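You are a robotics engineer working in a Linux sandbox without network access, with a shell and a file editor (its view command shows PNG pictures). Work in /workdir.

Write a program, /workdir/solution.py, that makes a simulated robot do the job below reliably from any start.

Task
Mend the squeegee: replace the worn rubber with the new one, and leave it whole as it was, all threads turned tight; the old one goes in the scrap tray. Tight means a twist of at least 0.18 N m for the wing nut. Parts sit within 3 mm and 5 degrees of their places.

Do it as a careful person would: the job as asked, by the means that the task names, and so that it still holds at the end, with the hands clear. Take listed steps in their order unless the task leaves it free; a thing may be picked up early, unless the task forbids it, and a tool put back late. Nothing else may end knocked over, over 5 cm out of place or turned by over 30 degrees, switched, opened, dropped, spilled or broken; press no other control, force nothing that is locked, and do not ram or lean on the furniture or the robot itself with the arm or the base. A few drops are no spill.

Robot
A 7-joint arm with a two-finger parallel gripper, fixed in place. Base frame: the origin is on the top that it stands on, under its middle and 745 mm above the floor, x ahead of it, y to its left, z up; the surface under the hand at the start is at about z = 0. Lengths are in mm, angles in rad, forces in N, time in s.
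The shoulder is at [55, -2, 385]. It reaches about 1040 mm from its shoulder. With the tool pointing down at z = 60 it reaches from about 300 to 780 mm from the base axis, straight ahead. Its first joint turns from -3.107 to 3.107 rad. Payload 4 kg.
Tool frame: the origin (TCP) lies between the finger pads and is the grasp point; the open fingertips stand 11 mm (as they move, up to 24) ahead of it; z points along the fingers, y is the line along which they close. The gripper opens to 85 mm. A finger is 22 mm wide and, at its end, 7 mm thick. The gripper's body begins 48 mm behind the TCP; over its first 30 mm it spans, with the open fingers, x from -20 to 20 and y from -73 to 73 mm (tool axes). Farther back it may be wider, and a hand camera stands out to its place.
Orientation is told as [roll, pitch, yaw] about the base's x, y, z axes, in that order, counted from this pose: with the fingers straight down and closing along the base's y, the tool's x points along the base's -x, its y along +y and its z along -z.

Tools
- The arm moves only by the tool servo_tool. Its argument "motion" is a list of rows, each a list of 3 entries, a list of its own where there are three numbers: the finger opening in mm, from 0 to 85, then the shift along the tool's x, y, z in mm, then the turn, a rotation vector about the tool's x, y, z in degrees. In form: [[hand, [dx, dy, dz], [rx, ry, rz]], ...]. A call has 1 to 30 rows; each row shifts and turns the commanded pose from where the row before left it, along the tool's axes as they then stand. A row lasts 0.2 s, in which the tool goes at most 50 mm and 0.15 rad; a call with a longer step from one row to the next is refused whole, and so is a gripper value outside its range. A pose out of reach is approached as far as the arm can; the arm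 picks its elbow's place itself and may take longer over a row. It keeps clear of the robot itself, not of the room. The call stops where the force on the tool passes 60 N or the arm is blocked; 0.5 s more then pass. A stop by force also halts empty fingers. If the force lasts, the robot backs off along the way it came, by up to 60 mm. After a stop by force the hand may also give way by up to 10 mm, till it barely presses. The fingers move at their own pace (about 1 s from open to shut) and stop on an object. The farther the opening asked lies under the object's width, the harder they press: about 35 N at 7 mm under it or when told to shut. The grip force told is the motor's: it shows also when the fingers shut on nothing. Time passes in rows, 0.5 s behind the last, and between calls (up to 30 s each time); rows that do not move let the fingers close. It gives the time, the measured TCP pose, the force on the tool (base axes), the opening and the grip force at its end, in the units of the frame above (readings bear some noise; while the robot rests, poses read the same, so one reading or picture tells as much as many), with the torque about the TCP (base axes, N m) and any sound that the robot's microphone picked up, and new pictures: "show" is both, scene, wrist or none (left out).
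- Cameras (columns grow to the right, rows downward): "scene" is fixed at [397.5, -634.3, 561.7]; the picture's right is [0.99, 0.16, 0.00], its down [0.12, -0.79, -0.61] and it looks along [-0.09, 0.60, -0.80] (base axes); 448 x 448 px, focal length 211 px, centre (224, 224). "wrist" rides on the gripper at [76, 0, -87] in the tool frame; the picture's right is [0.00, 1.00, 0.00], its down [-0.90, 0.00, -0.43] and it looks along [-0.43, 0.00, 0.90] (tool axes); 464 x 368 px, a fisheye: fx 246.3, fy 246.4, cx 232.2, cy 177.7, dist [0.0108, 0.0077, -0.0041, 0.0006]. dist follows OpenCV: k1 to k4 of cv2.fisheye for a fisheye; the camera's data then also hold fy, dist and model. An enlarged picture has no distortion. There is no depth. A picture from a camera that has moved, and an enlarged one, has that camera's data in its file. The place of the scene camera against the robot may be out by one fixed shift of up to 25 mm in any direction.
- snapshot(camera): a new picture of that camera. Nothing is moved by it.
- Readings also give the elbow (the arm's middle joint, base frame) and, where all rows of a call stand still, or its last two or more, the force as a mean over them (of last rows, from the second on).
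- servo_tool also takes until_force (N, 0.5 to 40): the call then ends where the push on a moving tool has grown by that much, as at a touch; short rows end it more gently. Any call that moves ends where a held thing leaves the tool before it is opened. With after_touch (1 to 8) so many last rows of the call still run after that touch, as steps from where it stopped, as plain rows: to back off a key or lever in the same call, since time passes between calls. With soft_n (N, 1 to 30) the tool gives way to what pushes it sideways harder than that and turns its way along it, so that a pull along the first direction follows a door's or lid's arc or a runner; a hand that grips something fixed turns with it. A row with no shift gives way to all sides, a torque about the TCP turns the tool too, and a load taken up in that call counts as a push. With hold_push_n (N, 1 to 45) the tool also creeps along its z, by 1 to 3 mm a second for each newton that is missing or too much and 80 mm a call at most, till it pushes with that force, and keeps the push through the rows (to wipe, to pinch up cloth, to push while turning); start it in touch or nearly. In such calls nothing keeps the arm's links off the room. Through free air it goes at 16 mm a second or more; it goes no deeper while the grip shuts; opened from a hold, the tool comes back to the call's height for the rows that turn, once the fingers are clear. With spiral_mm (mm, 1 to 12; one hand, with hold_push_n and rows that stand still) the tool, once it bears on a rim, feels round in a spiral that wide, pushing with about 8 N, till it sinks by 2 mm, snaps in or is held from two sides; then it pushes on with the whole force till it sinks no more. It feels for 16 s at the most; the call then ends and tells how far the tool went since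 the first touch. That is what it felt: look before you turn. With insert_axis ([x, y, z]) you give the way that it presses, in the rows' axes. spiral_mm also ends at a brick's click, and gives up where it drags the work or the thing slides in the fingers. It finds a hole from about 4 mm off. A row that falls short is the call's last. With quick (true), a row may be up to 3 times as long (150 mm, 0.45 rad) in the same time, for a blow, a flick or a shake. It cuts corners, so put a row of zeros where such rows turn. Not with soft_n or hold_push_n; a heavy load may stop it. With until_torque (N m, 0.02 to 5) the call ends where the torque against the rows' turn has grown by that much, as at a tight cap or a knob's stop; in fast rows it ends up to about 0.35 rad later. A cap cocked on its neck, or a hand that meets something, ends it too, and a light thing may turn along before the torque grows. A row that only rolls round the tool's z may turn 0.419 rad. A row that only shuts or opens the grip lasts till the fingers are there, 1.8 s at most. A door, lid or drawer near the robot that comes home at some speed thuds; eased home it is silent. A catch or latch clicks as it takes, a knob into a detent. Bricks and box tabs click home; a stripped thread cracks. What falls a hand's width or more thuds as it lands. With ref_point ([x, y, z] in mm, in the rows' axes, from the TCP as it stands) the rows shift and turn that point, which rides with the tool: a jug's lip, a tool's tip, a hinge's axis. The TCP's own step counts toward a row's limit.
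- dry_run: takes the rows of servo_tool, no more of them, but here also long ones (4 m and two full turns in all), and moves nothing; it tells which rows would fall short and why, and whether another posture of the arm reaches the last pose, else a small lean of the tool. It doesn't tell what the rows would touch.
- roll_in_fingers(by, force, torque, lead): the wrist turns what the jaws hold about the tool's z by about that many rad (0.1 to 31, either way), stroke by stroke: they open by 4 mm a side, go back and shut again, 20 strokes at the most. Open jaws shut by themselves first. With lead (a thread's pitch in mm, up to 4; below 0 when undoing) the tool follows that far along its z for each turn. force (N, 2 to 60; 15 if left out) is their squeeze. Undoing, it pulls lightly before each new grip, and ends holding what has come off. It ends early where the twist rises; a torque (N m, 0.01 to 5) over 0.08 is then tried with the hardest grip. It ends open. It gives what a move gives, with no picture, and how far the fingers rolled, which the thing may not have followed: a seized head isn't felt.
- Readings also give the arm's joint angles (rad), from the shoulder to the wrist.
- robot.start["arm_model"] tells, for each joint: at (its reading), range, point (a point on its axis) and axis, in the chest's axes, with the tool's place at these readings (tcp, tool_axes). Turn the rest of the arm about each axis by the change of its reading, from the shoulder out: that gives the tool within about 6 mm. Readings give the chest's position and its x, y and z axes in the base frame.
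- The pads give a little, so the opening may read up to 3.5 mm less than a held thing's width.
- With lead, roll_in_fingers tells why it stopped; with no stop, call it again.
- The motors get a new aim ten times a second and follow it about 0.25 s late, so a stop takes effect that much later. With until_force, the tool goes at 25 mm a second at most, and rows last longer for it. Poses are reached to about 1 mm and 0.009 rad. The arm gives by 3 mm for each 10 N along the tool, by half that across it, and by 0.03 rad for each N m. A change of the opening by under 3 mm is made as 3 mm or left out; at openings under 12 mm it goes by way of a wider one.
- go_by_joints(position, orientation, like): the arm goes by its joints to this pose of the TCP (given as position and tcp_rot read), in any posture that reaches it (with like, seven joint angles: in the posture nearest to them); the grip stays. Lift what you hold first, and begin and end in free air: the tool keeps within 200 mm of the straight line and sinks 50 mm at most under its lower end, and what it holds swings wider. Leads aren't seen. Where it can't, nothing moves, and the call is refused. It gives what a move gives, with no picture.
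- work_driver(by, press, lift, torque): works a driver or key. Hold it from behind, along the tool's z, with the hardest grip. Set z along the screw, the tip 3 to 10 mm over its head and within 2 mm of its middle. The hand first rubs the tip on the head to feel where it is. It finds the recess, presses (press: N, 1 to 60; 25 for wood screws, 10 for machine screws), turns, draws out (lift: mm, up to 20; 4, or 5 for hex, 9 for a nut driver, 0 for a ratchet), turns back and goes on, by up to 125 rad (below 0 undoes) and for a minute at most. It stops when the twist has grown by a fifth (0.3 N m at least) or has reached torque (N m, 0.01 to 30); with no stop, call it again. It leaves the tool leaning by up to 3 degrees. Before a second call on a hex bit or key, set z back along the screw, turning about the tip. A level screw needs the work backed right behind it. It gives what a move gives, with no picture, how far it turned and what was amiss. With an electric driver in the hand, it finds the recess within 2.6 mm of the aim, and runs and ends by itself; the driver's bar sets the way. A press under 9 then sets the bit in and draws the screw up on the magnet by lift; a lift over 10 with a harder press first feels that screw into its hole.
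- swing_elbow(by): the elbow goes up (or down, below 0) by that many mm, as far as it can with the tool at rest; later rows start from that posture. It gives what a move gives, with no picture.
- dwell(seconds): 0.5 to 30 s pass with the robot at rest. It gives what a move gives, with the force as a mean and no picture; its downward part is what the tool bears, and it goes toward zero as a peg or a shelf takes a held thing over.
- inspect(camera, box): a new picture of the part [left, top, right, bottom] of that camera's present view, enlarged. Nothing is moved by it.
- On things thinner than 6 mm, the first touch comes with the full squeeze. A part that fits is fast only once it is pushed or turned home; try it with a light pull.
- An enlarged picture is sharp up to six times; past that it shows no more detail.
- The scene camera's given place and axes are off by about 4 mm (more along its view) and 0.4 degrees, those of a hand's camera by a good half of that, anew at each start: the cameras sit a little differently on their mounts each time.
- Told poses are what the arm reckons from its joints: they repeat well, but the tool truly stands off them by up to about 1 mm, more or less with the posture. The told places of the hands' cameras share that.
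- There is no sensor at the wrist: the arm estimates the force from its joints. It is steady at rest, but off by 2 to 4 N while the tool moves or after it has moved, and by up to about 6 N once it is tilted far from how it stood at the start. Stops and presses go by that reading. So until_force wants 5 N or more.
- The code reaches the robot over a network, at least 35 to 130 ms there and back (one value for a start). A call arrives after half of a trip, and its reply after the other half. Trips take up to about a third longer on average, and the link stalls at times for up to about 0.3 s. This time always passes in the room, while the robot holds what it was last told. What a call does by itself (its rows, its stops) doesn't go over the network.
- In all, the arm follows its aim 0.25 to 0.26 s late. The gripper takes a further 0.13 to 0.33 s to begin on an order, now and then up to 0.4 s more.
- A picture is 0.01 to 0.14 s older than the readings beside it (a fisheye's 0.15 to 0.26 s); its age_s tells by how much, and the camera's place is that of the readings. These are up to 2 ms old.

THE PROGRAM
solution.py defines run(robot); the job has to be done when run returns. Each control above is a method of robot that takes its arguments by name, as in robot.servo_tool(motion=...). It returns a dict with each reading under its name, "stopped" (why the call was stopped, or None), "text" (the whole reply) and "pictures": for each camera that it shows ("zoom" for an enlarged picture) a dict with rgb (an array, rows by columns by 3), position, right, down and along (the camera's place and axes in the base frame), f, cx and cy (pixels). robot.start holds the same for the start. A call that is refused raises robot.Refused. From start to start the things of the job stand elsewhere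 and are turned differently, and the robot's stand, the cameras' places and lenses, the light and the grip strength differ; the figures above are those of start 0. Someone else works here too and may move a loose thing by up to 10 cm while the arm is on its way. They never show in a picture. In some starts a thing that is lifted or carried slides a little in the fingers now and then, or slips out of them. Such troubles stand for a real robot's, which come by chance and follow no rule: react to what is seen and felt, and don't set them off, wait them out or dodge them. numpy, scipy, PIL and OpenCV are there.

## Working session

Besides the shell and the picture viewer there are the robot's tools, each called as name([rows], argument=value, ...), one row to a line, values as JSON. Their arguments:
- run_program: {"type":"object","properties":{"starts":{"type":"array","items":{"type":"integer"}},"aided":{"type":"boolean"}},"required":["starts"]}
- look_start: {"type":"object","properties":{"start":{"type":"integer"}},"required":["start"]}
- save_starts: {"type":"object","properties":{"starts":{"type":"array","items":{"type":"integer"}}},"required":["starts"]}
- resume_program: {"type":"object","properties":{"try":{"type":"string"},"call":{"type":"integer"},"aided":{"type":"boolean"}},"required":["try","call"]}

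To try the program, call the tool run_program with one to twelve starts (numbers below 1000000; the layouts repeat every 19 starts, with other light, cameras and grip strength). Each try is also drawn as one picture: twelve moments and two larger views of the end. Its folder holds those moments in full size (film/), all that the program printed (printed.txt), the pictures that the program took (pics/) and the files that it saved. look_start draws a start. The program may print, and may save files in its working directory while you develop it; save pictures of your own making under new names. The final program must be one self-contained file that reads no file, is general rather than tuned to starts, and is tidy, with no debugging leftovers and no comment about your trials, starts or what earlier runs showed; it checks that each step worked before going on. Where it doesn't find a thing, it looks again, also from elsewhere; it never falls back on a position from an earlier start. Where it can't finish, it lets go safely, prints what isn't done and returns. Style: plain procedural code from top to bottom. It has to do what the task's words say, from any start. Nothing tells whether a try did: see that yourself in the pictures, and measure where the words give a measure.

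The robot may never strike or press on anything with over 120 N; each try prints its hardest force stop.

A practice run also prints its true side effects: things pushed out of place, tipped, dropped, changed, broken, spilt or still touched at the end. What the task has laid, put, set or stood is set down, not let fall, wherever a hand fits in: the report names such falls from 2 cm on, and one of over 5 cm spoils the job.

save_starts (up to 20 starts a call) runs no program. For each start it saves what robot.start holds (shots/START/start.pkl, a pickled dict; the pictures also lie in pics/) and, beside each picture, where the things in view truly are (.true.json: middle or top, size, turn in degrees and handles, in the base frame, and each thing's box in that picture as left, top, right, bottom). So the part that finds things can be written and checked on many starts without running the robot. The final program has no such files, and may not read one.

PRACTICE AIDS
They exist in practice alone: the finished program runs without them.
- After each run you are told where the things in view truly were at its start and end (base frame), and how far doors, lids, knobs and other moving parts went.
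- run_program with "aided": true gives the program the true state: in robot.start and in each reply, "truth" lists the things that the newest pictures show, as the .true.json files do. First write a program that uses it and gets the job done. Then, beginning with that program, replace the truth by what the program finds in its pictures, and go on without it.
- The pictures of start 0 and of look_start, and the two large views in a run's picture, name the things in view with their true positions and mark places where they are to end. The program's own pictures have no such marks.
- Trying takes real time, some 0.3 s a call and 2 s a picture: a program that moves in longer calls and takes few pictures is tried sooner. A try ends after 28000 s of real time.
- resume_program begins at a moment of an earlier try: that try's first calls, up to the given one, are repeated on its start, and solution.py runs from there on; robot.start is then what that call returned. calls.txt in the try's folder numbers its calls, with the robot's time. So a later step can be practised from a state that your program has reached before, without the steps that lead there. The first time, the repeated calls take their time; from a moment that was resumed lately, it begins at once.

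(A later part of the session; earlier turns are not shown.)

```bash
cd /workdir && cat p2.py
```

```text
# Shapes. A shape has edge samples (point, direction, radius if it is the outline of something round, group),
# colour samples (point, colour) and convex solids (planes) that hide what lies behind them.

def shape(groups=(), faces=(), solids=()):
    edges = [np.c_[e[:, :7], np.full(len(e), k)] for k, group in enumerate(groups) for e in group]
    return {"edges": np.vstack([np.zeros((0, 8)), *edges]), "faces": np.vstack([np.zeros((0, 4)), *faces]), "solids": list(solids)}


def placed(part, T):
    edges, faces, back = part["edges"], part["faces"], np.linalg.inv(T)
    return {"edges": np.c_[apply(T, edges[:, :3]), edges[:, 3:6] @ T[:3, :3].T, edges[:, 6:]],
            "faces": np.c_[apply(T, faces[:, :3]), faces[:, 3]], "solids": [planes @ back for planes in part["solids"]]}


def joined(*parts):
    groups = [[p["edges"][p["edges"][:, 7] == k]] for p in parts for k in np.unique(p["edges"][:, 7])]
    return shape(groups, [p["faces"] for p in parts], [s for p in parts for s in p["solids"]])


def solid(points):
    return np.unique(np.round(ConvexHull(points).equations, 6), axis=0)


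def block(xs, ys, zs):
    return solid([[x, y, z] for x in xs for y in ys for z in zs])


def straight(a, b, n, radius=0.0):
    a, b = np.array(a, float), np.array(b, float)
    part = (np.arange(n)[:, None] + 0.5) / n
    return np.c_[a + (b - a) * part, np.tile((b - a) / np.linalg.norm(b - a), (n, 1)), radius * np.ones(n)]


def ring(centre, radius, n):
    a = (np.arange(n) + 0.5) * 2 * math.pi / n
    return np.c_[centre + radius * np.c_[np.cos(a), np.sin(a), 0 * a], -np.sin(a), np.cos(a), 0 * a, 0 * a]


def round_outline(a, b, n, radius):
    return np.vstack([straight(a, b, n, radius), straight(a, b, n, -radius)])


def patch(xs, ys, z, colour):
    return np.array([[x, y, z, colour] for x in xs for y in ys], float)


def slab_shape(name, ys, thickness, bore, lanes, colour, levels):
    """A strip with three holes; its origin is under the middle hole."""
    sides = [straight([-110, y, z], [110, y, z], 22 if z else 11) for y in ys for z in (0, thickness)]
    ends = [straight([x, ys[0], z], [x, ys[1], z], 10 if z else 4) for x in (-110, 110) for z in (0, thickness)]
    holes = [ring([x, 0, thickness], bore, 12) for x in STUDS]
    brim = block((-110.8, 110.8), (ys[0] - 0.8, ys[1] + 0.8), (thickness - 1.2, thickness - 0.6))
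    leans = [turn(a * side, b * side, 0) for a, b in ((0.45, 0), (0.75, 0), (1.57, 0), (0, 0.25)) for side in (-1, 1)]
    stances = [shift(0, 0, z) for z in (0, 20, 42)] + [shift(0, 0, z) @ T @ shift(0, -np.mean(ys), 0) for T in leans for z in (14, 30, 46)]
    part = shape([sides, ends, holes], [patch((-100, -55, -20, 20, 55, 100), lanes, thickness, colour)],
                 [block((-110, 110), ys, (0, thickness)), brim])
    return dict(part, name=name, width=ys[1] - ys[0], middle=(ys[0] + ys[1]) / 2, span=110, cell=2.5, distance=115, sure=0.55,
                freedom=[6, 6, 12, 0.25, 0.12, 0.05], stances=stances, levels=levels)


def hub_shape():
    """The round part of a wing nut; its origin is the middle of its underside."""
    top, foot = ring([0, 0, HUB], 5.45, 16), ring(STILL, 6.9, 16)
    return shape([[ring([0, 0, HUB], 3.2, 24), ring(STILL, 3.2, 24)], [top, foot, round_outline(STILL, [0, 0, HUB], 4, np.linspace(6.7, 5.6, 4))]],
                 [], [solid(np.vstack([top, foot])[:, :3])])


def nut_shape():
    wings = []
    for side in (-1, 1):
        rims = [np.array([[side * x, y, z] for x, z in WING]) for y in (-1.8, 1.8)]
        edges = [straight(a, b, math.ceil(np.linalg.norm(b - a) / 2.5)) for rim in rims for a, b in zip(rim, rim[1:])]
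        wings.append(shape([edges], [], [solid(np.vstack(rims))]))
    stances = [shift(0, 0, level + z) @ turn(a, 0, 0) for level in (0, 28, 48) for z, a in ((0, 0), (7, 1.71), (10, 2.0), (18.5, math.pi))]
    stances += [shift(0, 0, z) @ turn(0, a, 0) for z, a in ((5.5, 0.85), (17, 1.62))]
    return dict(joined(hub_shape(), *wings), name="a wing nut", span=17, cell=0.7, distance=76, sure=0.5,
                freedom=[3, 3, 3, 0.12, 0.12, 0.12], stances=stances, levels=(0.0, NUT_SEAT))


def stud_shape():
    """A stud where it comes through the bar; its origin is level with the bar's top."""
    tip = ring([0, 0, STUD_TOP - NUT_SEAT], 2.05, 24)
    return shape([[ring(STILL, 3.35, 64)], [tip, round_outline([0, 0, 1], [0, 0, 6], 6, 3.0)]], [],
                 [solid(np.vstack([ring(STILL, 2.9, 12), ring([0, 0, 6.5], 2.9, 12), tip])[:, :3])])


def body_shape():
    """The squeegee without rubber, bar and nuts; its origin is on the table under the middle stud."""
    plate = [straight([-110, -14, PLATE], [110, -14, PLATE], 30)] + [straight([x, -14, PLATE], [x, 28, PLATE], 12) for x in (-110, 110)]
    studs = [e for x in STUDS for e in (ring([x, 0, STUD_TOP], 2.05, 12), round_outline([x, 0, 26], [x, 0, STUD_TOP - 2], 10, 3.0))]
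    solids = [block((-110, 110), (-14, 85), (16, PLATE)), block((-110, 110), (30, 85), (PLATE, 52))]
    solids += [solid(np.vstack([ring([x, 0, z], 2.9, 8) for z in (PLATE, STUD_TOP)])[:, :3]) for x in STUDS]
    return shape([plate, studs], [patch(np.linspace(-95, 95, 8), (42, 57, 72), 52, ORANGE)], solids)


def tray_shape():
    sides = [straight([-125, y, 25], [125, y, 25], 20) for y in (-55, 55)]
    ends = [straight([x, -45, 25], [x, 45, 25], 10) for x in (-135, 135)]
    faces = [patch(np.linspace(-120, 120, 7), (-47, 47), 22, RED), patch((-127, 127), (-25, 0, 25), 22, RED)]
    return dict(shape([sides, ends], faces), name="the scrap tray", span=135, cell=4.0, distance=200, sure=0.4,
                freedom=[8, 8, 0, 0, 0, 0.06], stances=[np.eye(4)], levels=(0.0,))


def whole_shape():
    """The squeegee as it looks from afar."""
    sides = [straight([-105, y, z], [105, y, z], 20) for y, z in ((-12, NUT_SEAT), (12, NUT_SEAT), (-36, BAR_SEAT))]
    ends = [straight([x, a, z], [x, b, z], 6) for x in (-110, 110) for a, b, z in ((-12, 12, NUT_SEAT), (-36, -14, BAR_SEAT))]
    faces = [patch(np.linspace(-95, 95, 8), (45, 70), 52, ORANGE), patch((-103, -45, -30, 30, 45, 103), (-5, 5), NUT_SEAT, GREY)]
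    return dict(shape([sides, ends], faces), span=110, cell=3.0)


def hand_corners(opening):
    """Corners of the pads, the links and the gripper's body, in the tool frame."""
    tip, gap = tip_length(opening), opening / 2
    pad = [(11, gap, tip), (11, gap + 7, tip), (11, gap, tip - 38), (11, gap + 7, tip - 38)]
    link = [(8, gap + 4, tip - 12), (8, gap + 13, tip - 18), (16, gap + 4, tip - 45), (16, gap + 18, tip - 40), (20, 10, -60), (20, 50 + 0.27 * opening, -55)]
    pieces = [[[x * s, y * side, z] for x, y, z in piece for s in (-1, 1)] for piece in (pad, link) for side in (-1, 1)]
    return pieces + [[[x, y, z] for x in (-20, 20) for y in (-45, 45) for z in (-80, -48)]]


def hand_outline(opening):
    """The outermost points of the fingertips, the gripper, the wrist and the camera, in the tool frame."""
    tip, gap = tip_length(opening), opening / 2
    fingers = [(max(11, back / 2.5), gap + np.interp(back, [8, 16, 40], [7, 12, 18]), tip - back) for back in range(0, 41, 8)]
    rims = [(11, gap, tip), *fingers, (20, 50 + 0.27 * opening, -48), *((40, 40, z) for z in (-85, -130, -240))]
    camera = [[x, y, z] for x in (60, 105) for y in (-45, 45) for z in (-75, -120)]
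    return np.array([[x * s, y * side, z] for x, y, z in rims for s in (-1, 0, 1) for side in (-1, 1)] + camera)


GREY, GREEN, ORANGE, RED = range(4)
STUDS = (-75.0, 0.0, 75.0)
TRAY_FLOOR, PLATE, BAR_SEAT, NUT_SEAT, STUD_TOP, HUB = 4.0, 24.0, 33.0, 45.0, 52.8, 9.6
WING = ((6.4, 2.2), (11.7, 4.4), (16.8, 11.9), (16.2, 16.5), (14.5, 18.4), (11.0, 18.5), (9.5, 17.0), (5.3, 9.4))
BAR = slab_shape("the clamp bar", (-12, 12), 12, 3.4, (-6, 6), GREY, (0.0, BAR_SEAT))
NEW_RUBBER = slab_shape("the new rubber", (-36, 14), 9, 3.5, (-28, -11, 8), GREEN, (0.0, PLATE))
OLD_RUBBER = slab_shape("the worn rubber", (-36, 14), 9, 3.5, (-11, 8), ORANGE, (0.0, TRAY_FLOOR, PLATE))
NUT = nut_shape()
STUD = stud_shape()
BODY = body_shape()
WHOLE = whole_shape()
TRAY = tray_shape()


# Seeing.

eyes = {}


def set_up_cameras(pictures):
    """Notes where the cameras are, and their colour cast, as most of the room is grey."""
    for camera, picture in pictures.items():
        rgb = picture["rgb"].reshape(-1, 3).astype(np.float32) + 1
        rgb = rgb[rgb.mean(1) > np.median(rgb.mean(1))]
        eyes[camera] = {"gains": np.median(rgb.mean(1, keepdims=True) / rgb, axis=0), "error": np.eye(4)}
        eyes[camera]["wide"] = make_view(picture, camera)
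    eyes["wrist"]["in tool"] = np.linalg.inv(here()) @ eyes["wrist"]["wide"]["told"]


def make_view(picture, camera):
    axes = Rotation.from_matrix(np.c_[picture["right"], picture["down"], picture["along"]]).as_matrix()
    return {"rgb": cv2.GaussianBlur(picture["rgb"].astype(np.float32) * eyes[camera]["gains"], (0, 0), 0.9),
            "camera": camera, "told": pose(picture["position"], axes), "f": picture["f"],
            "middle": np.array([picture["cx"], picture["cy"]]) - 0.5, "fisheye": picture.get("model") == "fisheye",
            "hidden": [solid(apply(here(), piece)) for piece in hand_corners(arm["reply"]["grip_width"])]}


def wide_view(camera):
    arm["reply"] = arm["robot"].dwell(seconds=0.5)
    return make_view(arm["robot"].snapshot(camera=camera)["pictures"][camera], camera)


def look(points, camera="wrist"):
    """An enlarged view that holds the points."""
    arm["reply"] = arm["robot"].dwell(seconds=0.5)
    wide = eyes[camera]["wide"]
    pixels = project(dict(wide, told=here() @ eyes[camera]["in tool"]) if camera == "wrist" else wide, points)
    size = np.array(wide["rgb"].shape[1::-1])
    low = np.clip(pixels.min(0) - 4, 0, size - 40)
    high = np.clip(pixels.max(0) + 4, low + 40, size)
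    reply = arm["robot"].inspect(camera=camera, box=[int(edge) for edge in (*low, *high)])
    return make_view(reply["pictures"]["zoom"], camera)


def dyed(view, points):
    """The view with red and blue swapped within the outline of the points."""
    mask = cv2.fillConvexPoly(np.zeros(view["rgb"].shape[:2], np.uint8), cv2.convexHull(np.clip(project(view, points), -9999, 9999).astype(np.int32)), 1)
    return dict(view, rgb=np.where(mask[..., None], view["rgb"][..., ::-1], view["rgb"]))


def around(T, radius):
    return ring(T[:3, 3], radius, 16)[:, :3]


def camera_of(view):
    return view["told"] @ eyes[view["camera"]]["error"]


def project(view, points):
    p = apply(np.linalg.inv(camera_of(view)), points)
    depth = np.maximum(p[..., 2:], 1e-3)
    if view["fisheye"]:
        aside = np.linalg.norm(p[..., :2], axis=-1, keepdims=True) + 1e-9
        depth = aside / np.arctan2(aside, p[..., 2:])
    return view["middle"] + view["f"] * p[..., :2] / depth


def sample(view, points):
    """The colours at a grid of points in space."""
    pixels = np.clip(project(view, points), -9, 9999).astype(np.float32)
    return cv2.remap(view["rgb"], pixels, None, cv2.INTER_LINEAR, borderMode=cv2.BORDER_REPLICATE)


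def colour_classes(rgb):
    r, g, b = np.moveaxis(rgb + 4.0, -1, 0)
    grey = np.maximum(np.maximum(r, g), b) < 1.45 * np.minimum(np.minimum(r, g), b)
    green, orange = (g > 1.25 * r) & (g > 1.1 * b), (r > 1.22 * g) & (r > 1.65 * b) & (g > 1.3 * b)
    return np.stack([grey, green, orange, (r > 2.0 * g) & (g < 1.35 * b)]).astype(np.float32)


def unhidden(points, eye, solids):
    clear = np.ones(len(points), bool)
    for planes in solids:
        rate = (eye - points) @ planes[:, :3].T
        cross = -(points @ planes[:, :3].T + planes[:, 3] + 0.15) / np.where(np.abs(rate) < 1e-9, 1e-9, rate)
        clear &= np.where(rate <= -1e-9, cross, 0.0).max(1, initial=0.0) >= np.where(rate > -1e-9, cross, 1.0).min(1)
    return clear


def in_picture(view, points):
    pixels = project(view, points)
    return np.all((pixels > 3) & (pixels < np.array(view["rgb"].shape[1::-1]) - 4), axis=-1)


def visible(part, T, view, framed=True):
    """The part's samples that the view shows, in the base frame. Edges gain their normal across the line of sight."""
    world, eye = placed(part, T), camera_of(view)[:3, 3]
    edges, faces = world["edges"], world["faces"]
    across = np.cross(edges[:, 3:6], edges[:, :3] - eye) / np.linalg.norm(edges[:, :3] - eye, axis=1, keepdims=True)
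    sine = np.linalg.norm(across, axis=1, keepdims=True) + 1e-9
    edges = np.c_[edges[:, :3] + edges[:, 6:7] * across / sine, edges[:, 3:6], across / sine, edges[:, 7]][sine[:, 0] > 0.2]
    faces = faces[(eye - faces[:, :3]) @ T[:3, 2] > 0.3 * np.linalg.norm(eye - faces[:, :3], axis=1)]
    points = np.vstack([edges[:, :3], faces[:, :3]])
    keep = unhidden(points, eye, world["solids"] + (view["hidden"] if framed else []))
    if framed:
        keep &= in_picture(view, points)
    return edges[keep[:len(edges)]], faces[keep[len(edges):]]


def edge_offsets(view, edges, reach):
    """For each edge sample, how far off (mm) the picture's likeliest edge lies, and a weight from 0 to 1."""
    points, along, across = edges[:, :3], edges[:, 3:6], edges[:, 6:9]
    pixel = np.median(np.linalg.norm(points - camera_of(view)[:3, 3], axis=1)) / view["f"]
    reach = max(reach, 1.2 * pixel)
    pixel = max(pixel, reach / 12)
    steps = np.arange(-math.ceil(2.2 * reach / pixel) - 2, math.ceil(2.2 * reach / pixel) + 3) * pixel
    lines = [sample(view, (points + side * pixel * along)[:, None] + steps[:, None] * across[:, None]) for side in (-1.5, 0, 1.5)]
    profile = sum(lines) / 3
    slope = np.linalg.norm(profile[:, 2:] - profile[:, :-2], axis=2) / 2
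    sideways = np.linalg.norm(lines[2] - lines[0], axis=2)[:, 1:-1] / 3
    strength = edge_strength(slope, profile[:, 1:-1]) * (slope ** 2 / (slope ** 2 + sideways ** 2 + 1e-6)) ** 2
    before, at, after = slope[:, :-2], slope[:, 1:-1], slope[:, 2:]
    offset = steps[2:-2] + pixel * np.clip((after - before) / np.maximum(4 * at - 2 * before - 2 * after, 1e-6), -0.5, 0.5)
    weight = strength[:, 1:-1] * ((at >= before) & (at > after)) * np.exp(-0.5 * (offset / reach) ** 2)
    best = np.arange(len(points)), (weight * at ** 0.3).argmax(1)
    return offset[best], weight[best]


def edge_strength(slope, rgb):
    return np.tanh((slope / (rgb.mean(-1) + 40) / 0.03) ** 1.5)


def refine(part, guess, views, freedom, reaches):
    """Fits the part's edges to the views. freedom tells how far (mm, rad; part's axes) the guess may be out."""
    T = guess
    for reach in reaches:
        H = np.diag((np.array(freedom) + 1e-6) ** -2.0)
        pull = -H @ untwist(np.linalg.inv(guess) @ T)
        for view in views:
            edges, _ = visible(part, T, view)
            if len(edges):
                offset, weight = edge_offsets(view, edges, reach)
                normal = edges[:, 6:9] @ T[:3, :3]
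                J = np.c_[normal, np.cross(apply(np.linalg.inv(T), edges[:, :3]), normal)]
                H = H + J.T @ (J * weight[:, None]) / (2 * reach) ** 2
                pull = pull + J.T @ (weight * offset) / (2 * reach) ** 2
        T = T @ twist(np.linalg.solve(H, pull))
    return T


def agreement(part, T, views, reach=0.35):
    """How well the views bear out the part at this pose, from 0 to 1. Each group of edges has to be there."""
    weights, groups, colours = [], [], []
    for view in views:
        edges, faces = visible(part, T, view)
        if len(edges):
            weights += list(edge_offsets(view, edges, reach)[1])
            groups += list(edges[:, 9])
        if len(faces):
            colours += list(colour_classes(sample(view, faces[None, :, :3])[0])[faces[:, 3].astype(int), np.arange(len(faces))])
    weights, groups = np.array(weights), np.array(groups)
    means = [weights[groups == k].mean() + 0.01 for k in set(groups) if np.sum(groups == k) >= 5]
    if not means or len(part["faces"]) and not colours:
        return 0.0
    return float(np.exp(np.mean(np.log(means))) * min(1.0, len(weights) / 30) * (np.mean(colours) if colours else 1.0))


def plan_maps(view, centre, cells, cell):
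    """The view laid on a level plane: twelve maps of edges by direction, then one for each colour."""
    ticks = (np.arange(3 * (2 * cells + 1)) - 3 * cells - 1) * cell / 3
    grid = centre + np.stack(np.broadcast_arrays(ticks[None], ticks[:, None], 0.0), -1)
    rgb, inside, near = cv2.GaussianBlur(sample(view, grid), (0, 0), 0.7), in_picture(view, grid), np.ones((3, 3))
    gx, gy = (cv2.Sobel(rgb, cv2.CV_32F, d, 1 - d, scale=0.125) for d in (1, 0))
    xx, yy, xy = (gx * gx).sum(2), (gy * gy).sum(2), (gx * gy).sum(2)
    slope, normal = np.sqrt(xx + yy), np.arctan2(2 * xy, xx - yy)
    strength = edge_strength(slope, rgb) * (slope > 0.7 * cv2.dilate(slope, near)) * inside
    edges = np.stack([cv2.dilate(strength * np.maximum(-np.cos(normal - k * math.pi / 6), 0) ** 3, near) for k in range(12)])
    maps = np.concatenate([edges - 0.5 * edges.mean(0), colour_classes(rgb) * inside]).astype(np.float32)
    return np.stack([cv2.GaussianBlur(m, (0, 0), 2.0)[1::3, 1::3] for m in maps])


def sweep(part, guesses, view, reach, cell, count):
    """Slides each guess level by up to reach, and gives the likeliest distinct poses."""
    centre, eye = np.mean([T[:3, 3] for T in guesses], axis=0), camera_of(view)[:3, 3]
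    slack = math.ceil(reach / cell)
    size = math.ceil(1.5 * np.linalg.norm(part["edges"][:, :3], axis=1).max() / cell)
    windows = np.lib.stride_tricks.sliding_window_view(plan_maps(view, centre, slack + size, cell), (2 * slack + 1,) * 2, axis=(1, 2))

    def on_plane(points):
        return (eye + (points - eye) * (centre[2] - eye[2]) / (points[:, 2:] - eye[2]) - centre)[:, :2] / cell

    def mean_map(layers, samples):
        x, y = np.clip(np.round(on_plane(samples[:, :3])).astype(int) + size, 0, 2 * size).T
        return windows[layers.astype(int), y, x].mean(0)

    found = []
    for T in guesses:
        edges, faces = visible(part, T, view, framed=False)
        if len(part["faces"]) and not len(faces):
            continue
        way = on_plane(edges[:, :3] + edges[:, 3:6]) - on_plane(edges[:, :3])
        layers = np.round(np.arctan2(way[:, 1], way[:, 0]) * 12 / math.pi) % 12
        groups = [edges[:, 9] == k for k in set(edges[:, 9])]
        score = np.exp(np.mean([np.log(np.maximum(mean_map(layers[g], edges[g]), 0) + 0.08) for g in groups], axis=0))
        if len(faces):
            score *= mean_map(12 + faces[:, 3], faces)
        peaks = np.argwhere((score >= cv2.dilate(score, np.ones((3, 3)))) & (score > 0.6 * score.max()))
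        for y, x in peaks[np.argsort(-score[tuple(peaks.T)])[:3]]:
            step = (np.array([x, y]) - slack) * cell * (T[2, 3] - eye[2]) / (centre[2] - eye[2])
            found.append((score[y, x], shift(*step, 0) @ T))
    chosen, marks = [], part["edges"][::7, :3]
    for _, T in sorted(found, key=first, reverse=True):
        if len(chosen) < count and all(np.abs(apply(T, marks) - apply(other, marks)).max() > 3.5 * cell for other in chosen):
            chosen.append(T)
    return chosen


def spun(part, T, stances=(np.eye(4),)):
    """Guesses for a part near T that may be turned any way about the vertical."""
    return [flat(T[:3, 3], a) @ stance for stance in stances for a in np.arange(0, 2 * math.pi, 2.6 * part["cell"] / part["span"])]


def polish(part, T, views, freedom, reach):
    """Fits, and fits again from places near by while that agrees better. Gives the agreement and the pose."""
    def fitted(guess):
        found = refine(part, guess, views, freedom, np.geomspace(reach, 0.3, 7))
        return agreement(part, found, views), found

    best = fitted(T)
    for _ in range(4):
        other = max((fitted(best[1] @ twist(side * step)) for step in np.diag(freedom) if step.any() for side in (-0.5, 0.5)), key=first)
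        if other[0] < best[0] + 0.02:
            break
        best = other
    return best


def best_fit(part, guesses, view, reach, cell, freedom, tries=8):
    """Sweeps and fits the likeliest places. Gives the agreement and the pose."""
    fits = [refine(part, T, [view], freedom, np.geomspace(1.3 * cell, 0.4, 7)) for T in sweep(part, guesses, view, reach, cell, tries)]
    fits.sort(key=lambda T: -agreement(part, T, [view], 0.6))
    return max((polish(part, T, [view], freedom, cell) for T in fits[:2]), key=first, default=(0.0, guesses[0]))


def colour_spots(view, colour):
    """Places within the arm's reach that show a patch of this colour, the clearest first."""
    ticks = np.arange(-900, 901, 6.0)
    grid = np.stack(np.broadcast_arrays(ticks[None], ticks[:, None], 25.0), -1)
    mask = colour_classes(sample(view, grid))[colour] * in_picture(view, grid).astype(np.float32)
    score = cv2.GaussianBlur(mask, (0, 0), 8) - cv2.GaussianBlur(mask, (0, 0), 32)
    peaks = (score >= cv2.dilate(score, np.ones((25, 25)))) & (score > 0.06) & (np.linalg.norm(grid, axis=2) < 950)
    return [shift(x, y, 0) for x, y, _ in grid[peaks][np.argsort(-score[peaks])]]
```

```bash
cd /workdir && sed -n 1,400p p3.py
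```

```text
# Getting about. The bench's frame is the squeegee's: x along the bar, y toward the handle and the card behind it.

bench = {}
STAND = [block((-115, 120), (-160, 160), (0, 110)), block((-20, 140), (-80, 80), (0, 450))]
KEEP_OUT, KNUCKLES = block((-160, 148), (-236, 236), (-50, 170)), [[0, y, -42] for y in (-48, 0, 48)]
JIG = [block((-138, 138), (-24, 112), (0, 16)), block((-127, -111), (12, 100), (0, 34)), block((111, 127), (12, 100), (0, 34))]
CARD = solid([[x, y, z] for x in (-320, 380) for y, z in ((120, 0), (210, 275), (450, 275), (450, 0))])
HANDLE = list(itertools.product((-115, 115), (28, 100), (PLATE, 52)))
STATION = shape(solids=[*JIG, *BODY["solids"], CARD])
CARRY_HEIGHT = STUD_TOP + 6


def at(x, y, z):
    return bench["frame"] @ shift(x, y, z)


def on_bench(T):
    return np.linalg.inv(bench["frame"]) @ T


def in_work_area(T):
    x, y, z = on_bench(T)[:3, 3]
    return -540 < x < 500 and -350 < y < 150 and -8 < z < 90 and 180 < np.linalg.norm(T[:2, 3] - arm["shoulder"][:2]) < 920


def loose_solids(but):
    return [planes for thing in bench["things"] if thing is not but for planes in placed(thing, thing["pose"])["solids"]]


def obstacles(but):
    return STAND + placed(STATION, bench["frame"])["solids"] + loose_solids(but)


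def gaps(points, solids):
    """About how far the points keep from each solid."""
    return np.array([(points @ planes[:, :3].T + planes[:, 3]).max(1).min() for planes in solids])


def leeway(T):
    """How far the arm is from what it can't do: reach farther or nearer, meet its stand, or pass over its shoulder."""
    wrist = wrist_centre(T)
    reach = np.linalg.norm(wrist)
    return np.r_[714 - reach, reach - 256, gaps(apply(T, KNUCKLES), [KEEP_OUT]), np.linalg.norm(wrist - 420 * UP) - 375]


def hand_track(T, opening):
    """Points of the hand at this pose and on its way in."""
    return np.vstack([apply(T @ shift(0, 0, -back), hand_outline(opening)) for back in (0, 4, 12, 24)])


def clearance(T, opening, solids):
    points = hand_track(T, opening)
    return min(points[:, 2].min(), gaps(points, solids).min())


def strain(T, opening, solids):
    """What speaks against a pose of the hand: its reach, the last joint's range and things in the way."""
    return np.maximum(4 - leeway(T), 0).sum() + 0.1 * wrist_roll(T) ** 4 + 3 * max(0.0, 1 - clearance(T, opening, solids))


def over(T, distance):
    """A pose of the open hand that points at T from that distance and lies along it, as upright as may be."""
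    solids, out = obstacles(None), math.atan2(*(T[:2, 3] - arm["shoulder"][:2])[::-1])
    options = [(lean, flat(T[:3, 3], out) @ turn(0, -lean, 0) @ upright(STILL, yaw_of(T) - out + side) @ shift(0, 0, -distance))
               for lean in np.arange(-6, 13) * 0.05 for side in (0, math.pi)]
    return min(options, key=lambda option: 10 * abs(option[0]) + strain(option[1], 85, solids))[1]


def load_points():
    """Points of the held thing, in the tool frame."""
    return apply(arm["load"]["hold"], arm["load"]["edges"][:, :3]) if arm["load"] else np.zeros((0, 3))


def way_to(T, hand):
    """Poses that lead up, across and down to T, no higher and no wider than the things on the way ask."""
    A, step, ways = here(), 25.0 if arm["load"] else 40.0, []
    solids, points = obstacles(arm["load"]), np.vstack([hand_outline(hand), load_points()])

    def room(P):
        return np.r_[gaps(apply(P, points), solids), leeway(P)]

    wanted = np.minimum(4, np.minimum(room(A), room(T)) - 0.5)
    for lift, bulge in sorted(itertools.product((0, 15, 35, 70, 120), (0, 30, 70, 120)), key=sum):
        high_a, high_b = (raised(P, max(A[2, 3], T[2, 3]) + lift - P[2, 3]) for P in (A, T))
        across = route(high_a, high_b, step, bulge)
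        lack = np.maximum(wanted - np.min([room(P) for P in (high_a, *across)], axis=0), 0).sum()
        if not near(high_a, high_b, 12, 0.2):
            lack += max(0.0, 32 - min(apply(P, points)[:, 2].min() for P in (high_a, *across)))
        up, down = ([] if near(P, Q, 1, 1) else line(P, Q, step) for P, Q in ((A, high_a), (high_b, T)))
        ways.append((20 * lack + lift + bulge, up + across + down))
        if lack < 0.1:
            break
    return min(ways, key=first)[1]


def go_to(T, hand):
    """Tells whether the hand got to the pose."""
    if not run_rows(rows_through(way_to(T, hand), hand)) and not near(here(), T, 3, 0.03):
        move(T)
    return near(here(), T, 5, 0.06)


def untangle():
    """Near its base the arm may turn its wrist or shoulder over. Then it takes up its usual posture, high above the table."""
    joints = arm["reply"]["joint angles"]
    if joints[1] > 0 and abs(joints[6] - present_roll()) < 1.5:
        return False
    T = facing(at(0, -150, 280)[:3, 3], 0.0)
    go_to(T, arm["hand"])
    if near(here(), T, 60, 4):
        with contextlib.suppress(arm["robot"].Refused):
            arm["reply"] = arm["robot"].go_by_joints(position=T[:3, 3].tolist(), orientation=[0.0, 0.0, lean_and_yaw(T)[1]],
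                                                     like=[bearing(T), 0.6, 0.0, 1.4, 0.0, 1.15, 0.0])
    return True


def travel(T):
    """Takes the open hand to the pose, or as far above it as the things there ask."""
    solids = obstacles(None)
    untangle()
    go_to(min((raised(T, dz) for dz in range(0, 100, 5)), key=lambda P: P[2, 3] + 20 * max(0.0, 5 - clearance(P, 85, solids))), 85)


# Finding things. A thing is a shape with the pose where it was seen last.

def spot_squeegee():
    """Looks with both cameras and yields where the squeegee seems to be; between looks the hand goes elsewhere, feeling its way."""
    lookout = raised(here(), max(0.0, 350 - here()[2, 3]))
    for swing in (0.0, 0.25, -0.25, 0.5, -0.5):
        for camera in ("scene", "wrist"):
            move(raised(turn(0, 0, swing) @ lookout, 80 if swing else 0), **({"until_force": 15} if swing else {}))
            spots = colour_spots(wide_view(camera), ORANGE)[:3]
            fits = [best_fit(WHOLE, spun(WHOLE, spot, [shift(0, -50, 0)]), look(around(spot, 200), camera), 90, 3.0, [8, 8, 12, 0, 0, 0.06])
                    for spot in spots]
            score, T = max(fits, key=first, default=(0.0, None))
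            if score > 0.42:
                yield flat([*T[:2, 3], 0], yaw_of(T))


def find_squeegee():
    for guess in spot_squeegee():
        bench.update(frame=guess, things=[])
        travel(over(at(0, -30, 0) @ turn(0, 0, math.pi / 2), 280))
        score, T = best_fit(WHOLE, spun(WHOLE, guess), look(around(at(0, 0, 40), 190)), 70, 3.0, [8, 8, 5, 0, 0, 0.06])
        if score > 0.45:
            bench["frame"] = flat([*T[:2, 3], 0], yaw_of(T))
            return
    raise RuntimeError("the squeegee is nowhere to be seen")


def assembly(rubber, *, bar=False, nuts=False):
    """The shape of the squeegee with these parts on it."""
    parts = [placed(rubber, shift(0, 0, PLATE))] if rubber else []
    parts += [placed(BAR, shift(0, 0, BAR_SEAT))] if bar else []
    return joined(*parts, *([placed(hub_shape(), shift(x, 0, NUT_SEAT)) for x in STUDS] if nuts else [BODY]))


def calibrate():
    """Looks at the squeegee from four sides, which tells both where it is and how the hand's camera is mounted."""
    model, guess, views, sights = assembly(OLD_RUBBER, bar=True, nuts=True), bench["frame"], [], []
    marks = np.array([[x, 0, NUT_SEAT + HUB] for x in STUDS] + [[x, y, 40] for x in (-100, 100) for y in (-25, 12)])
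    sides = [upright(at(0, 0, 125)[:3, 3], yaw_of(guess) + 0.3 + k * math.pi / 2) for k in range(4)]
    for T in sorted(sides, key=wrist_roll, reverse=present_roll() > 0):
        travel(T)
        view = look(apply(guess, 1.15 * marks))
        score, seen = best_fit(model, [guess @ shift(0, 0, z) @ turn(0, 0, a) for z in (-6, 0, 6) for a in (-0.03, 0, 0.03)],
                               view, 22, 1.5, [5, 5, 5, 0.004, 0.004, 0.02], 3)
        if score > 0.45:
            views.append(view)
            sights.append(project(view, apply(seen, marks)))
    if len(views) < 3:
        raise RuntimeError("the squeegee can't be made out well enough")

    def misses(x):
        eyes["wrist"]["error"], bench["frame"] = twist(x[:6]), guess @ flat([x[6], x[7], 0], x[8])
        errors = [(project(view, apply(bench["frame"], marks)) - sight).ravel() * 280 / view["f"] for view, sight in zip(views, sights)]
        return np.concatenate([*errors, x[:6] / [2, 2, 4, 0.004, 0.004, 0.004]])

    misses(least_squares(misses, np.zeros(9), x_scale=[1, 1, 1, 0.01, 0.01, 0.01, 1, 1, 0.01]).x)


def measure_squeegee(model):
    """The squeegee has play in its jig. Measures it anew from both ends, and checks that it looks like the model."""
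    views = []
    for T in sorted((upright(at(0, 0, 115)[:3, 3], yaw_of(bench["frame"]) + side) for side in (0, math.pi)), key=wrist_roll):
        travel(T)
        views.append(look(apply(bench["frame"], [[x, y, 40] for x in (-115, 115) for y in (-40, 40)])))
    score, T = polish(model, bench["frame"], views, [2.5, 2.5, 0, 0, 0, 0.015], 2.0)
    if score < 0.35:
        raise RuntimeError("the squeegee doesn't look as it should")
    bench["frame"] = T


def look_around(T, radius):
    """An enlarged view of the place. The handle is dyed in it, so that it isn't taken for the worn rubber."""
    return dyed(look(around(T, radius)), apply(bench["frame"], HANDLE))


def study(thing, guess):
    """Looks closely at the place from two sides; from the front if the thing leans or lies close by the squeegee.

    Gives how well the thing fits there, and its pose."""
    span, cell, distance, solids = thing["span"], thing["cell"], thing["distance"], obstacles(None)
    for _ in range(3):
        x, y, z = on_bench(guess)[:3, 3]
        from_front = tilt_of(guess) > 0.3 or abs(x) < 140 and -65 < y < 0 and z < 15
        T, views = over(at(x, y - 0.9 * distance, z) if from_front else guess, distance), []
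        sides = [T @ shift(0, side * (25 + 0.3 * distance), 0) for side in (-1, 1)]
        for P in (min(sides, key=lambda P: strain(P, 85, solids) + 0.02 * on_bench(P)[1, 3]), T):
            travel(P)
            views.append(look_around(raised(guess, 8), span + 20 * cell))
        level = pose(STILL, guess[:3, :3])
        _, found = best_fit(thing, spun(thing, guess, [level]), views[1], 24 * cell, cell, thing["freedom"])
        score, found = at_rest(thing, *polish(thing, found, views, thing["freedom"], cell), views)
        settled = np.linalg.norm(found[:3, 3] - guess[:3, 3]) < 8 * cell and abs(found[:3, 0] @ guess[:3, 0]) > 0.96
        if settled or score < 0.5 * thing["sure"] or not in_work_area(found):
            break
        guess = found
    return score, found


def at_rest(thing, score, T, views):
    """A thing that seems about level, at a height where it can rest, is taken to rest there unless that fits worse."""
    level = min(thing["levels"], key=lambda z: abs(z - T[2, 3]))
    if tilt_of(T) > 0.25 or abs(level - T[2, 3]) > 4 * thing["cell"]:
        return score, T
    resting = polish(thing, flat([*T[:2, 3], level], yaw_of(T)), views, np.multiply(thing["freedom"], [1, 1, 0, 0, 0, 1]), thing["cell"])
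    return resting if resting[0] > score - 0.07 else (score, T)


def is_other(thing, T):
    return any(other is not thing and other["name"] == thing["name"] and near(other["pose"], T, 12, 4) for other in bench["things"])


def search(thing):
    """Goes over the table piece by piece, outward from where the thing was, and yields the likely poses."""
    cell = 1.4 * thing["cell"]
    x, y, _ = on_bench(thing["pose"])[:3, 3]
    offsets = sorted(itertools.product(range(-5, 6), repeat=2), key=np.linalg.norm)
    tiles = [at(x + 85 * cell * i, y + 85 * cell * j, 0) for i, j in offsets]
    for tile in list(filter(in_work_area, tiles))[:40]:
        x, y, _ = on_bench(tile)[:3, 3]
        travel(over(at(x, min(y, -160), 0), 260))
        view = look_around(raised(tile, 20), 60 * cell + thing["span"])
        guesses = spun(thing, tile, thing["stances"])
        fits = [refine(thing, T, [view], thing["freedom"], np.geomspace(1.3 * cell, 0.4, 7)) for T in sweep(thing, guesses, view, 50 * cell, cell, 16)]
        scored = [(agreement(thing, T, [view], 0.6), T) for T in fits if not is_other(thing, T)]
        for score, T in sorted(scored, key=first, reverse=True)[:2]:
            if score > 0.7 * thing["sure"]:
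                yield T


def locate(thing, hints=()):
    """Looks for the thing where it was last, then at the hints, and else all over the table. Tells whether it was found."""
    for guess in itertools.chain([thing["pose"]], hints, search(thing)):
        score, T = study(thing, guess)
        if score > thing["sure"] and in_work_area(T) and not is_other(thing, T):
            alike_both_ways = thing.get("middle") == 0
            thing["pose"] = T @ turn(0, 0, math.pi) if alike_both_ways and T[:3, 0] @ thing["pose"][:3, 0] < 0 else T
            return True
    return False


def find(thing, hints=()):
    if not locate(thing, hints):
        raise RuntimeError(f"{thing['name']} can't be found")
    return thing["pose"]


def add_thing(part, T):
    bench["things"].append(dict(part, pose=T, misses=[]))
    return bench["things"][-1]


def discover(part, colour):
    """Finds a thing for the first time, beginning where its colour shows."""
    travel(over(at(0, -120, 0) @ turn(0, 0, math.pi / 2), 300))
    spots = [spot for camera in ("wrist", "scene") for spot in list(filter(in_work_area, colour_spots(wide_view(camera), colour)))[:2]]
    thing = add_thing(part, spots[0] if spots else at(0, -150, 0))
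    find(thing, spots[1:])
    return thing


def bare_place(x, y, half_x, half_y):
    """The place nearest to the wanted one where the table is bare for so far to each side."""
    travel(over(at(x, y, 0) @ turn(0, 0, math.pi / 2), 220))
    view, cell = wide_view("wrist"), 3.0
    xs, ys = np.meshgrid(np.arange(-330, 331, cell), np.arange(-330, -20, cell))
    grid = apply(bench["frame"], np.stack([xs, ys, 0 * xs], -1))
    rgb = cv2.GaussianBlur(sample(view, grid), (0, 0), 0.8)
    light = rgb.mean(2) + 20
    rough = cv2.morphologyEx(light, cv2.MORPH_GRADIENT, np.ones((3, 3))) > 0.12 * light
    busy = rough | (light < 0.55 * np.median(light)) | (colour_classes(rgb)[GREY] == 0) | ~in_picture(view, grid)
    for thing in bench["things"]:
        for px, py, _ in apply(on_bench(thing["pose"]), thing["edges"][::4, :3]):
            busy |= np.hypot(xs - px, ys - py) < 6
    crowd = cv2.boxFilter(np.pad(busy[1:-1, 1:-1], 1, constant_values=True).astype(np.float32), -1,
                          (2 * round(half_x / cell) + 1, 2 * round(half_y / cell) + 1), normalize=False, borderType=cv2.BORDER_REPLICATE)
    awkward = np.maximum(np.abs(np.linalg.norm(grid[..., :2] - arm["shoulder"][:2], axis=2) - 505) - 185, 0)
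    best = np.argmin(np.hypot(xs - x, ys - y) + 15 * crowd + 5 * awkward)
    return at(xs.flat[best], ys.flat[best], 0)


# Taking and laying down. A held thing has its pose in the tool frame as "hold".

def in_reach(T, opening):
    above = T @ shift(0, 0, -36)
    poses = way_to(above, opening)[3::4] + [above, T]
    return "would fall short" not in arm["robot"].dry_run(motion=rows_through(poses[-30:], opening))


def take(thing, grasps):
    """Closes the fingers on the thing by the best grasp in reach, shunning those that missed. Tells whether they hold it.

    A grasp is its drawback, the tool's pose in the thing's frame, the opening to come with and the widths that the fingers may find."""
    def drawback(grasp):
        return grasp[0] + 12 * sum(near(thing["pose"] @ grasp[1], T, 0.3 * thing["span"], 4) for T in thing["misses"])

    untangle()
    best = sorted(grasps, key=drawback)[:60]
    _, grasp, opening, (thinnest, thickest) = next((g for g in best if in_reach(thing["pose"] @ g[1], g[2])), best[0])
    T = thing["pose"] @ grasp
    if go_to(T @ shift(0, 0, -36), opening):
        if move(T @ shift(0, 0, -14), 5.0, until_force=9) or move(T, 2.0, until_force=7):
            move(here() @ shift(0, 0, -1))
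        arm["load"], thing["hold"] = thing, np.linalg.inv(here()) @ thing["pose"]
        if near(here(), T, 4, 0.1) and thinnest < grip(0) < thickest:
            thing["gripped"] = arm["reply"]["grip_width"]
            return True
        let_go(opening)
    thing["misses"].append(T)
    return False


def holding():
    """Whether the load is still between the fingers. If it isn't, the hand opens and draws back."""
    if arm["load"] and abs(arm["reply"]["grip_width"] - arm["load"]["gripped"]) > max(2.0, 0.15 * arm["load"]["gripped"]):
        thing = arm["load"]
        let_go(arm["load"]["gripped"] + 12)
        x, y, z = on_bench(thing["pose"])[:3, 3]
        level = min(z, BAR_SEAT) if abs(x) < 110 and -36 < y < 85 else 0.0
        thing["pose"] = flat([*thing["pose"][:2, 3], level], yaw_of(thing["pose"]))
    return arm["load"] is not None


def let_go(opening):
    arm["load"]["pose"], arm["load"] = here() @ arm["load"]["hold"], None
    grip(min(opening, 85))
    move(raised(here() @ shift(0, 0, -20), 25), 20)


def give_up_load():
    """Lowers the load where it is till something bears it, and lets go."""
    if holding():
        move(raised(here(), -3 - apply(here(), load_points())[:, 2].min()), 4, until_force=7)
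    if holding():
        let_go(arm["load"]["gripped"] + 12)


def lift(height):
    """Raises the load straight up till its lowest point is at that height."""
    if holding():
        move(raised(here(), max(0.0, height - apply(here(), load_points())[:, 2].min())), 8)
    return holding()


def carry(T):
    arrived = go_to(T, arm["hand"]) or holding() and untangle() and holding() and go_to(T, arm["hand"])
    return holding() and arrived


def lower(T, height, force):
    """Brings the tool down on T from that height till the load bears. Gives how far above T that was."""
    move(raised(T, height + 3), 12)
    move(raised(T, height))
    move(raised(T, -3), max(1.0, (height + 3) / 28), until_force=force)
    return here()[2, 3] - T[2, 3]


def outline(thing):
    """Points of the thing, in the bench's frame."""
    return apply(on_bench(thing["pose"]), thing["edges"][:, :3])


def wedged(thing):
    """Whether the thing lies on the table with a part of it under the lip of a rubber on the squeegee."""
    points = outline(thing)
    raised_to_lip = apply(bench["frame"], points * [1, 1, 0] + (PLATE + 6) * UP)
    return points[:, 2].max() < PLATE + 6 and np.abs(points[:, 0]).min() < 110 and gaps(raised_to_lip, loose_solids(thing)).min() < 3


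def rake(slab):
    """Presses the shut fingertips on the slab and draws it away from the squeegee, or tips it if it stands on edge."""
    points, solids, frame = outline(slab), obstacles(slab), bench["frame"]
    (x, y, _), top = points.mean(0), points[:, 2].max()
    away = math.copysign(1, x) * frame[:3, 0] if abs(x) > 138 and y > -50 else -frame[:3, 1]
    above = at(x, min(y, -49.5) if wedged(slab) else y, top + tip_length(0))[:3, 3]
    T = min((upright(above, yaw_of(frame) + quarter * math.pi / 2) for quarter in range(4)), key=lambda T: strain(T, 0, solids))
    untangle()
```

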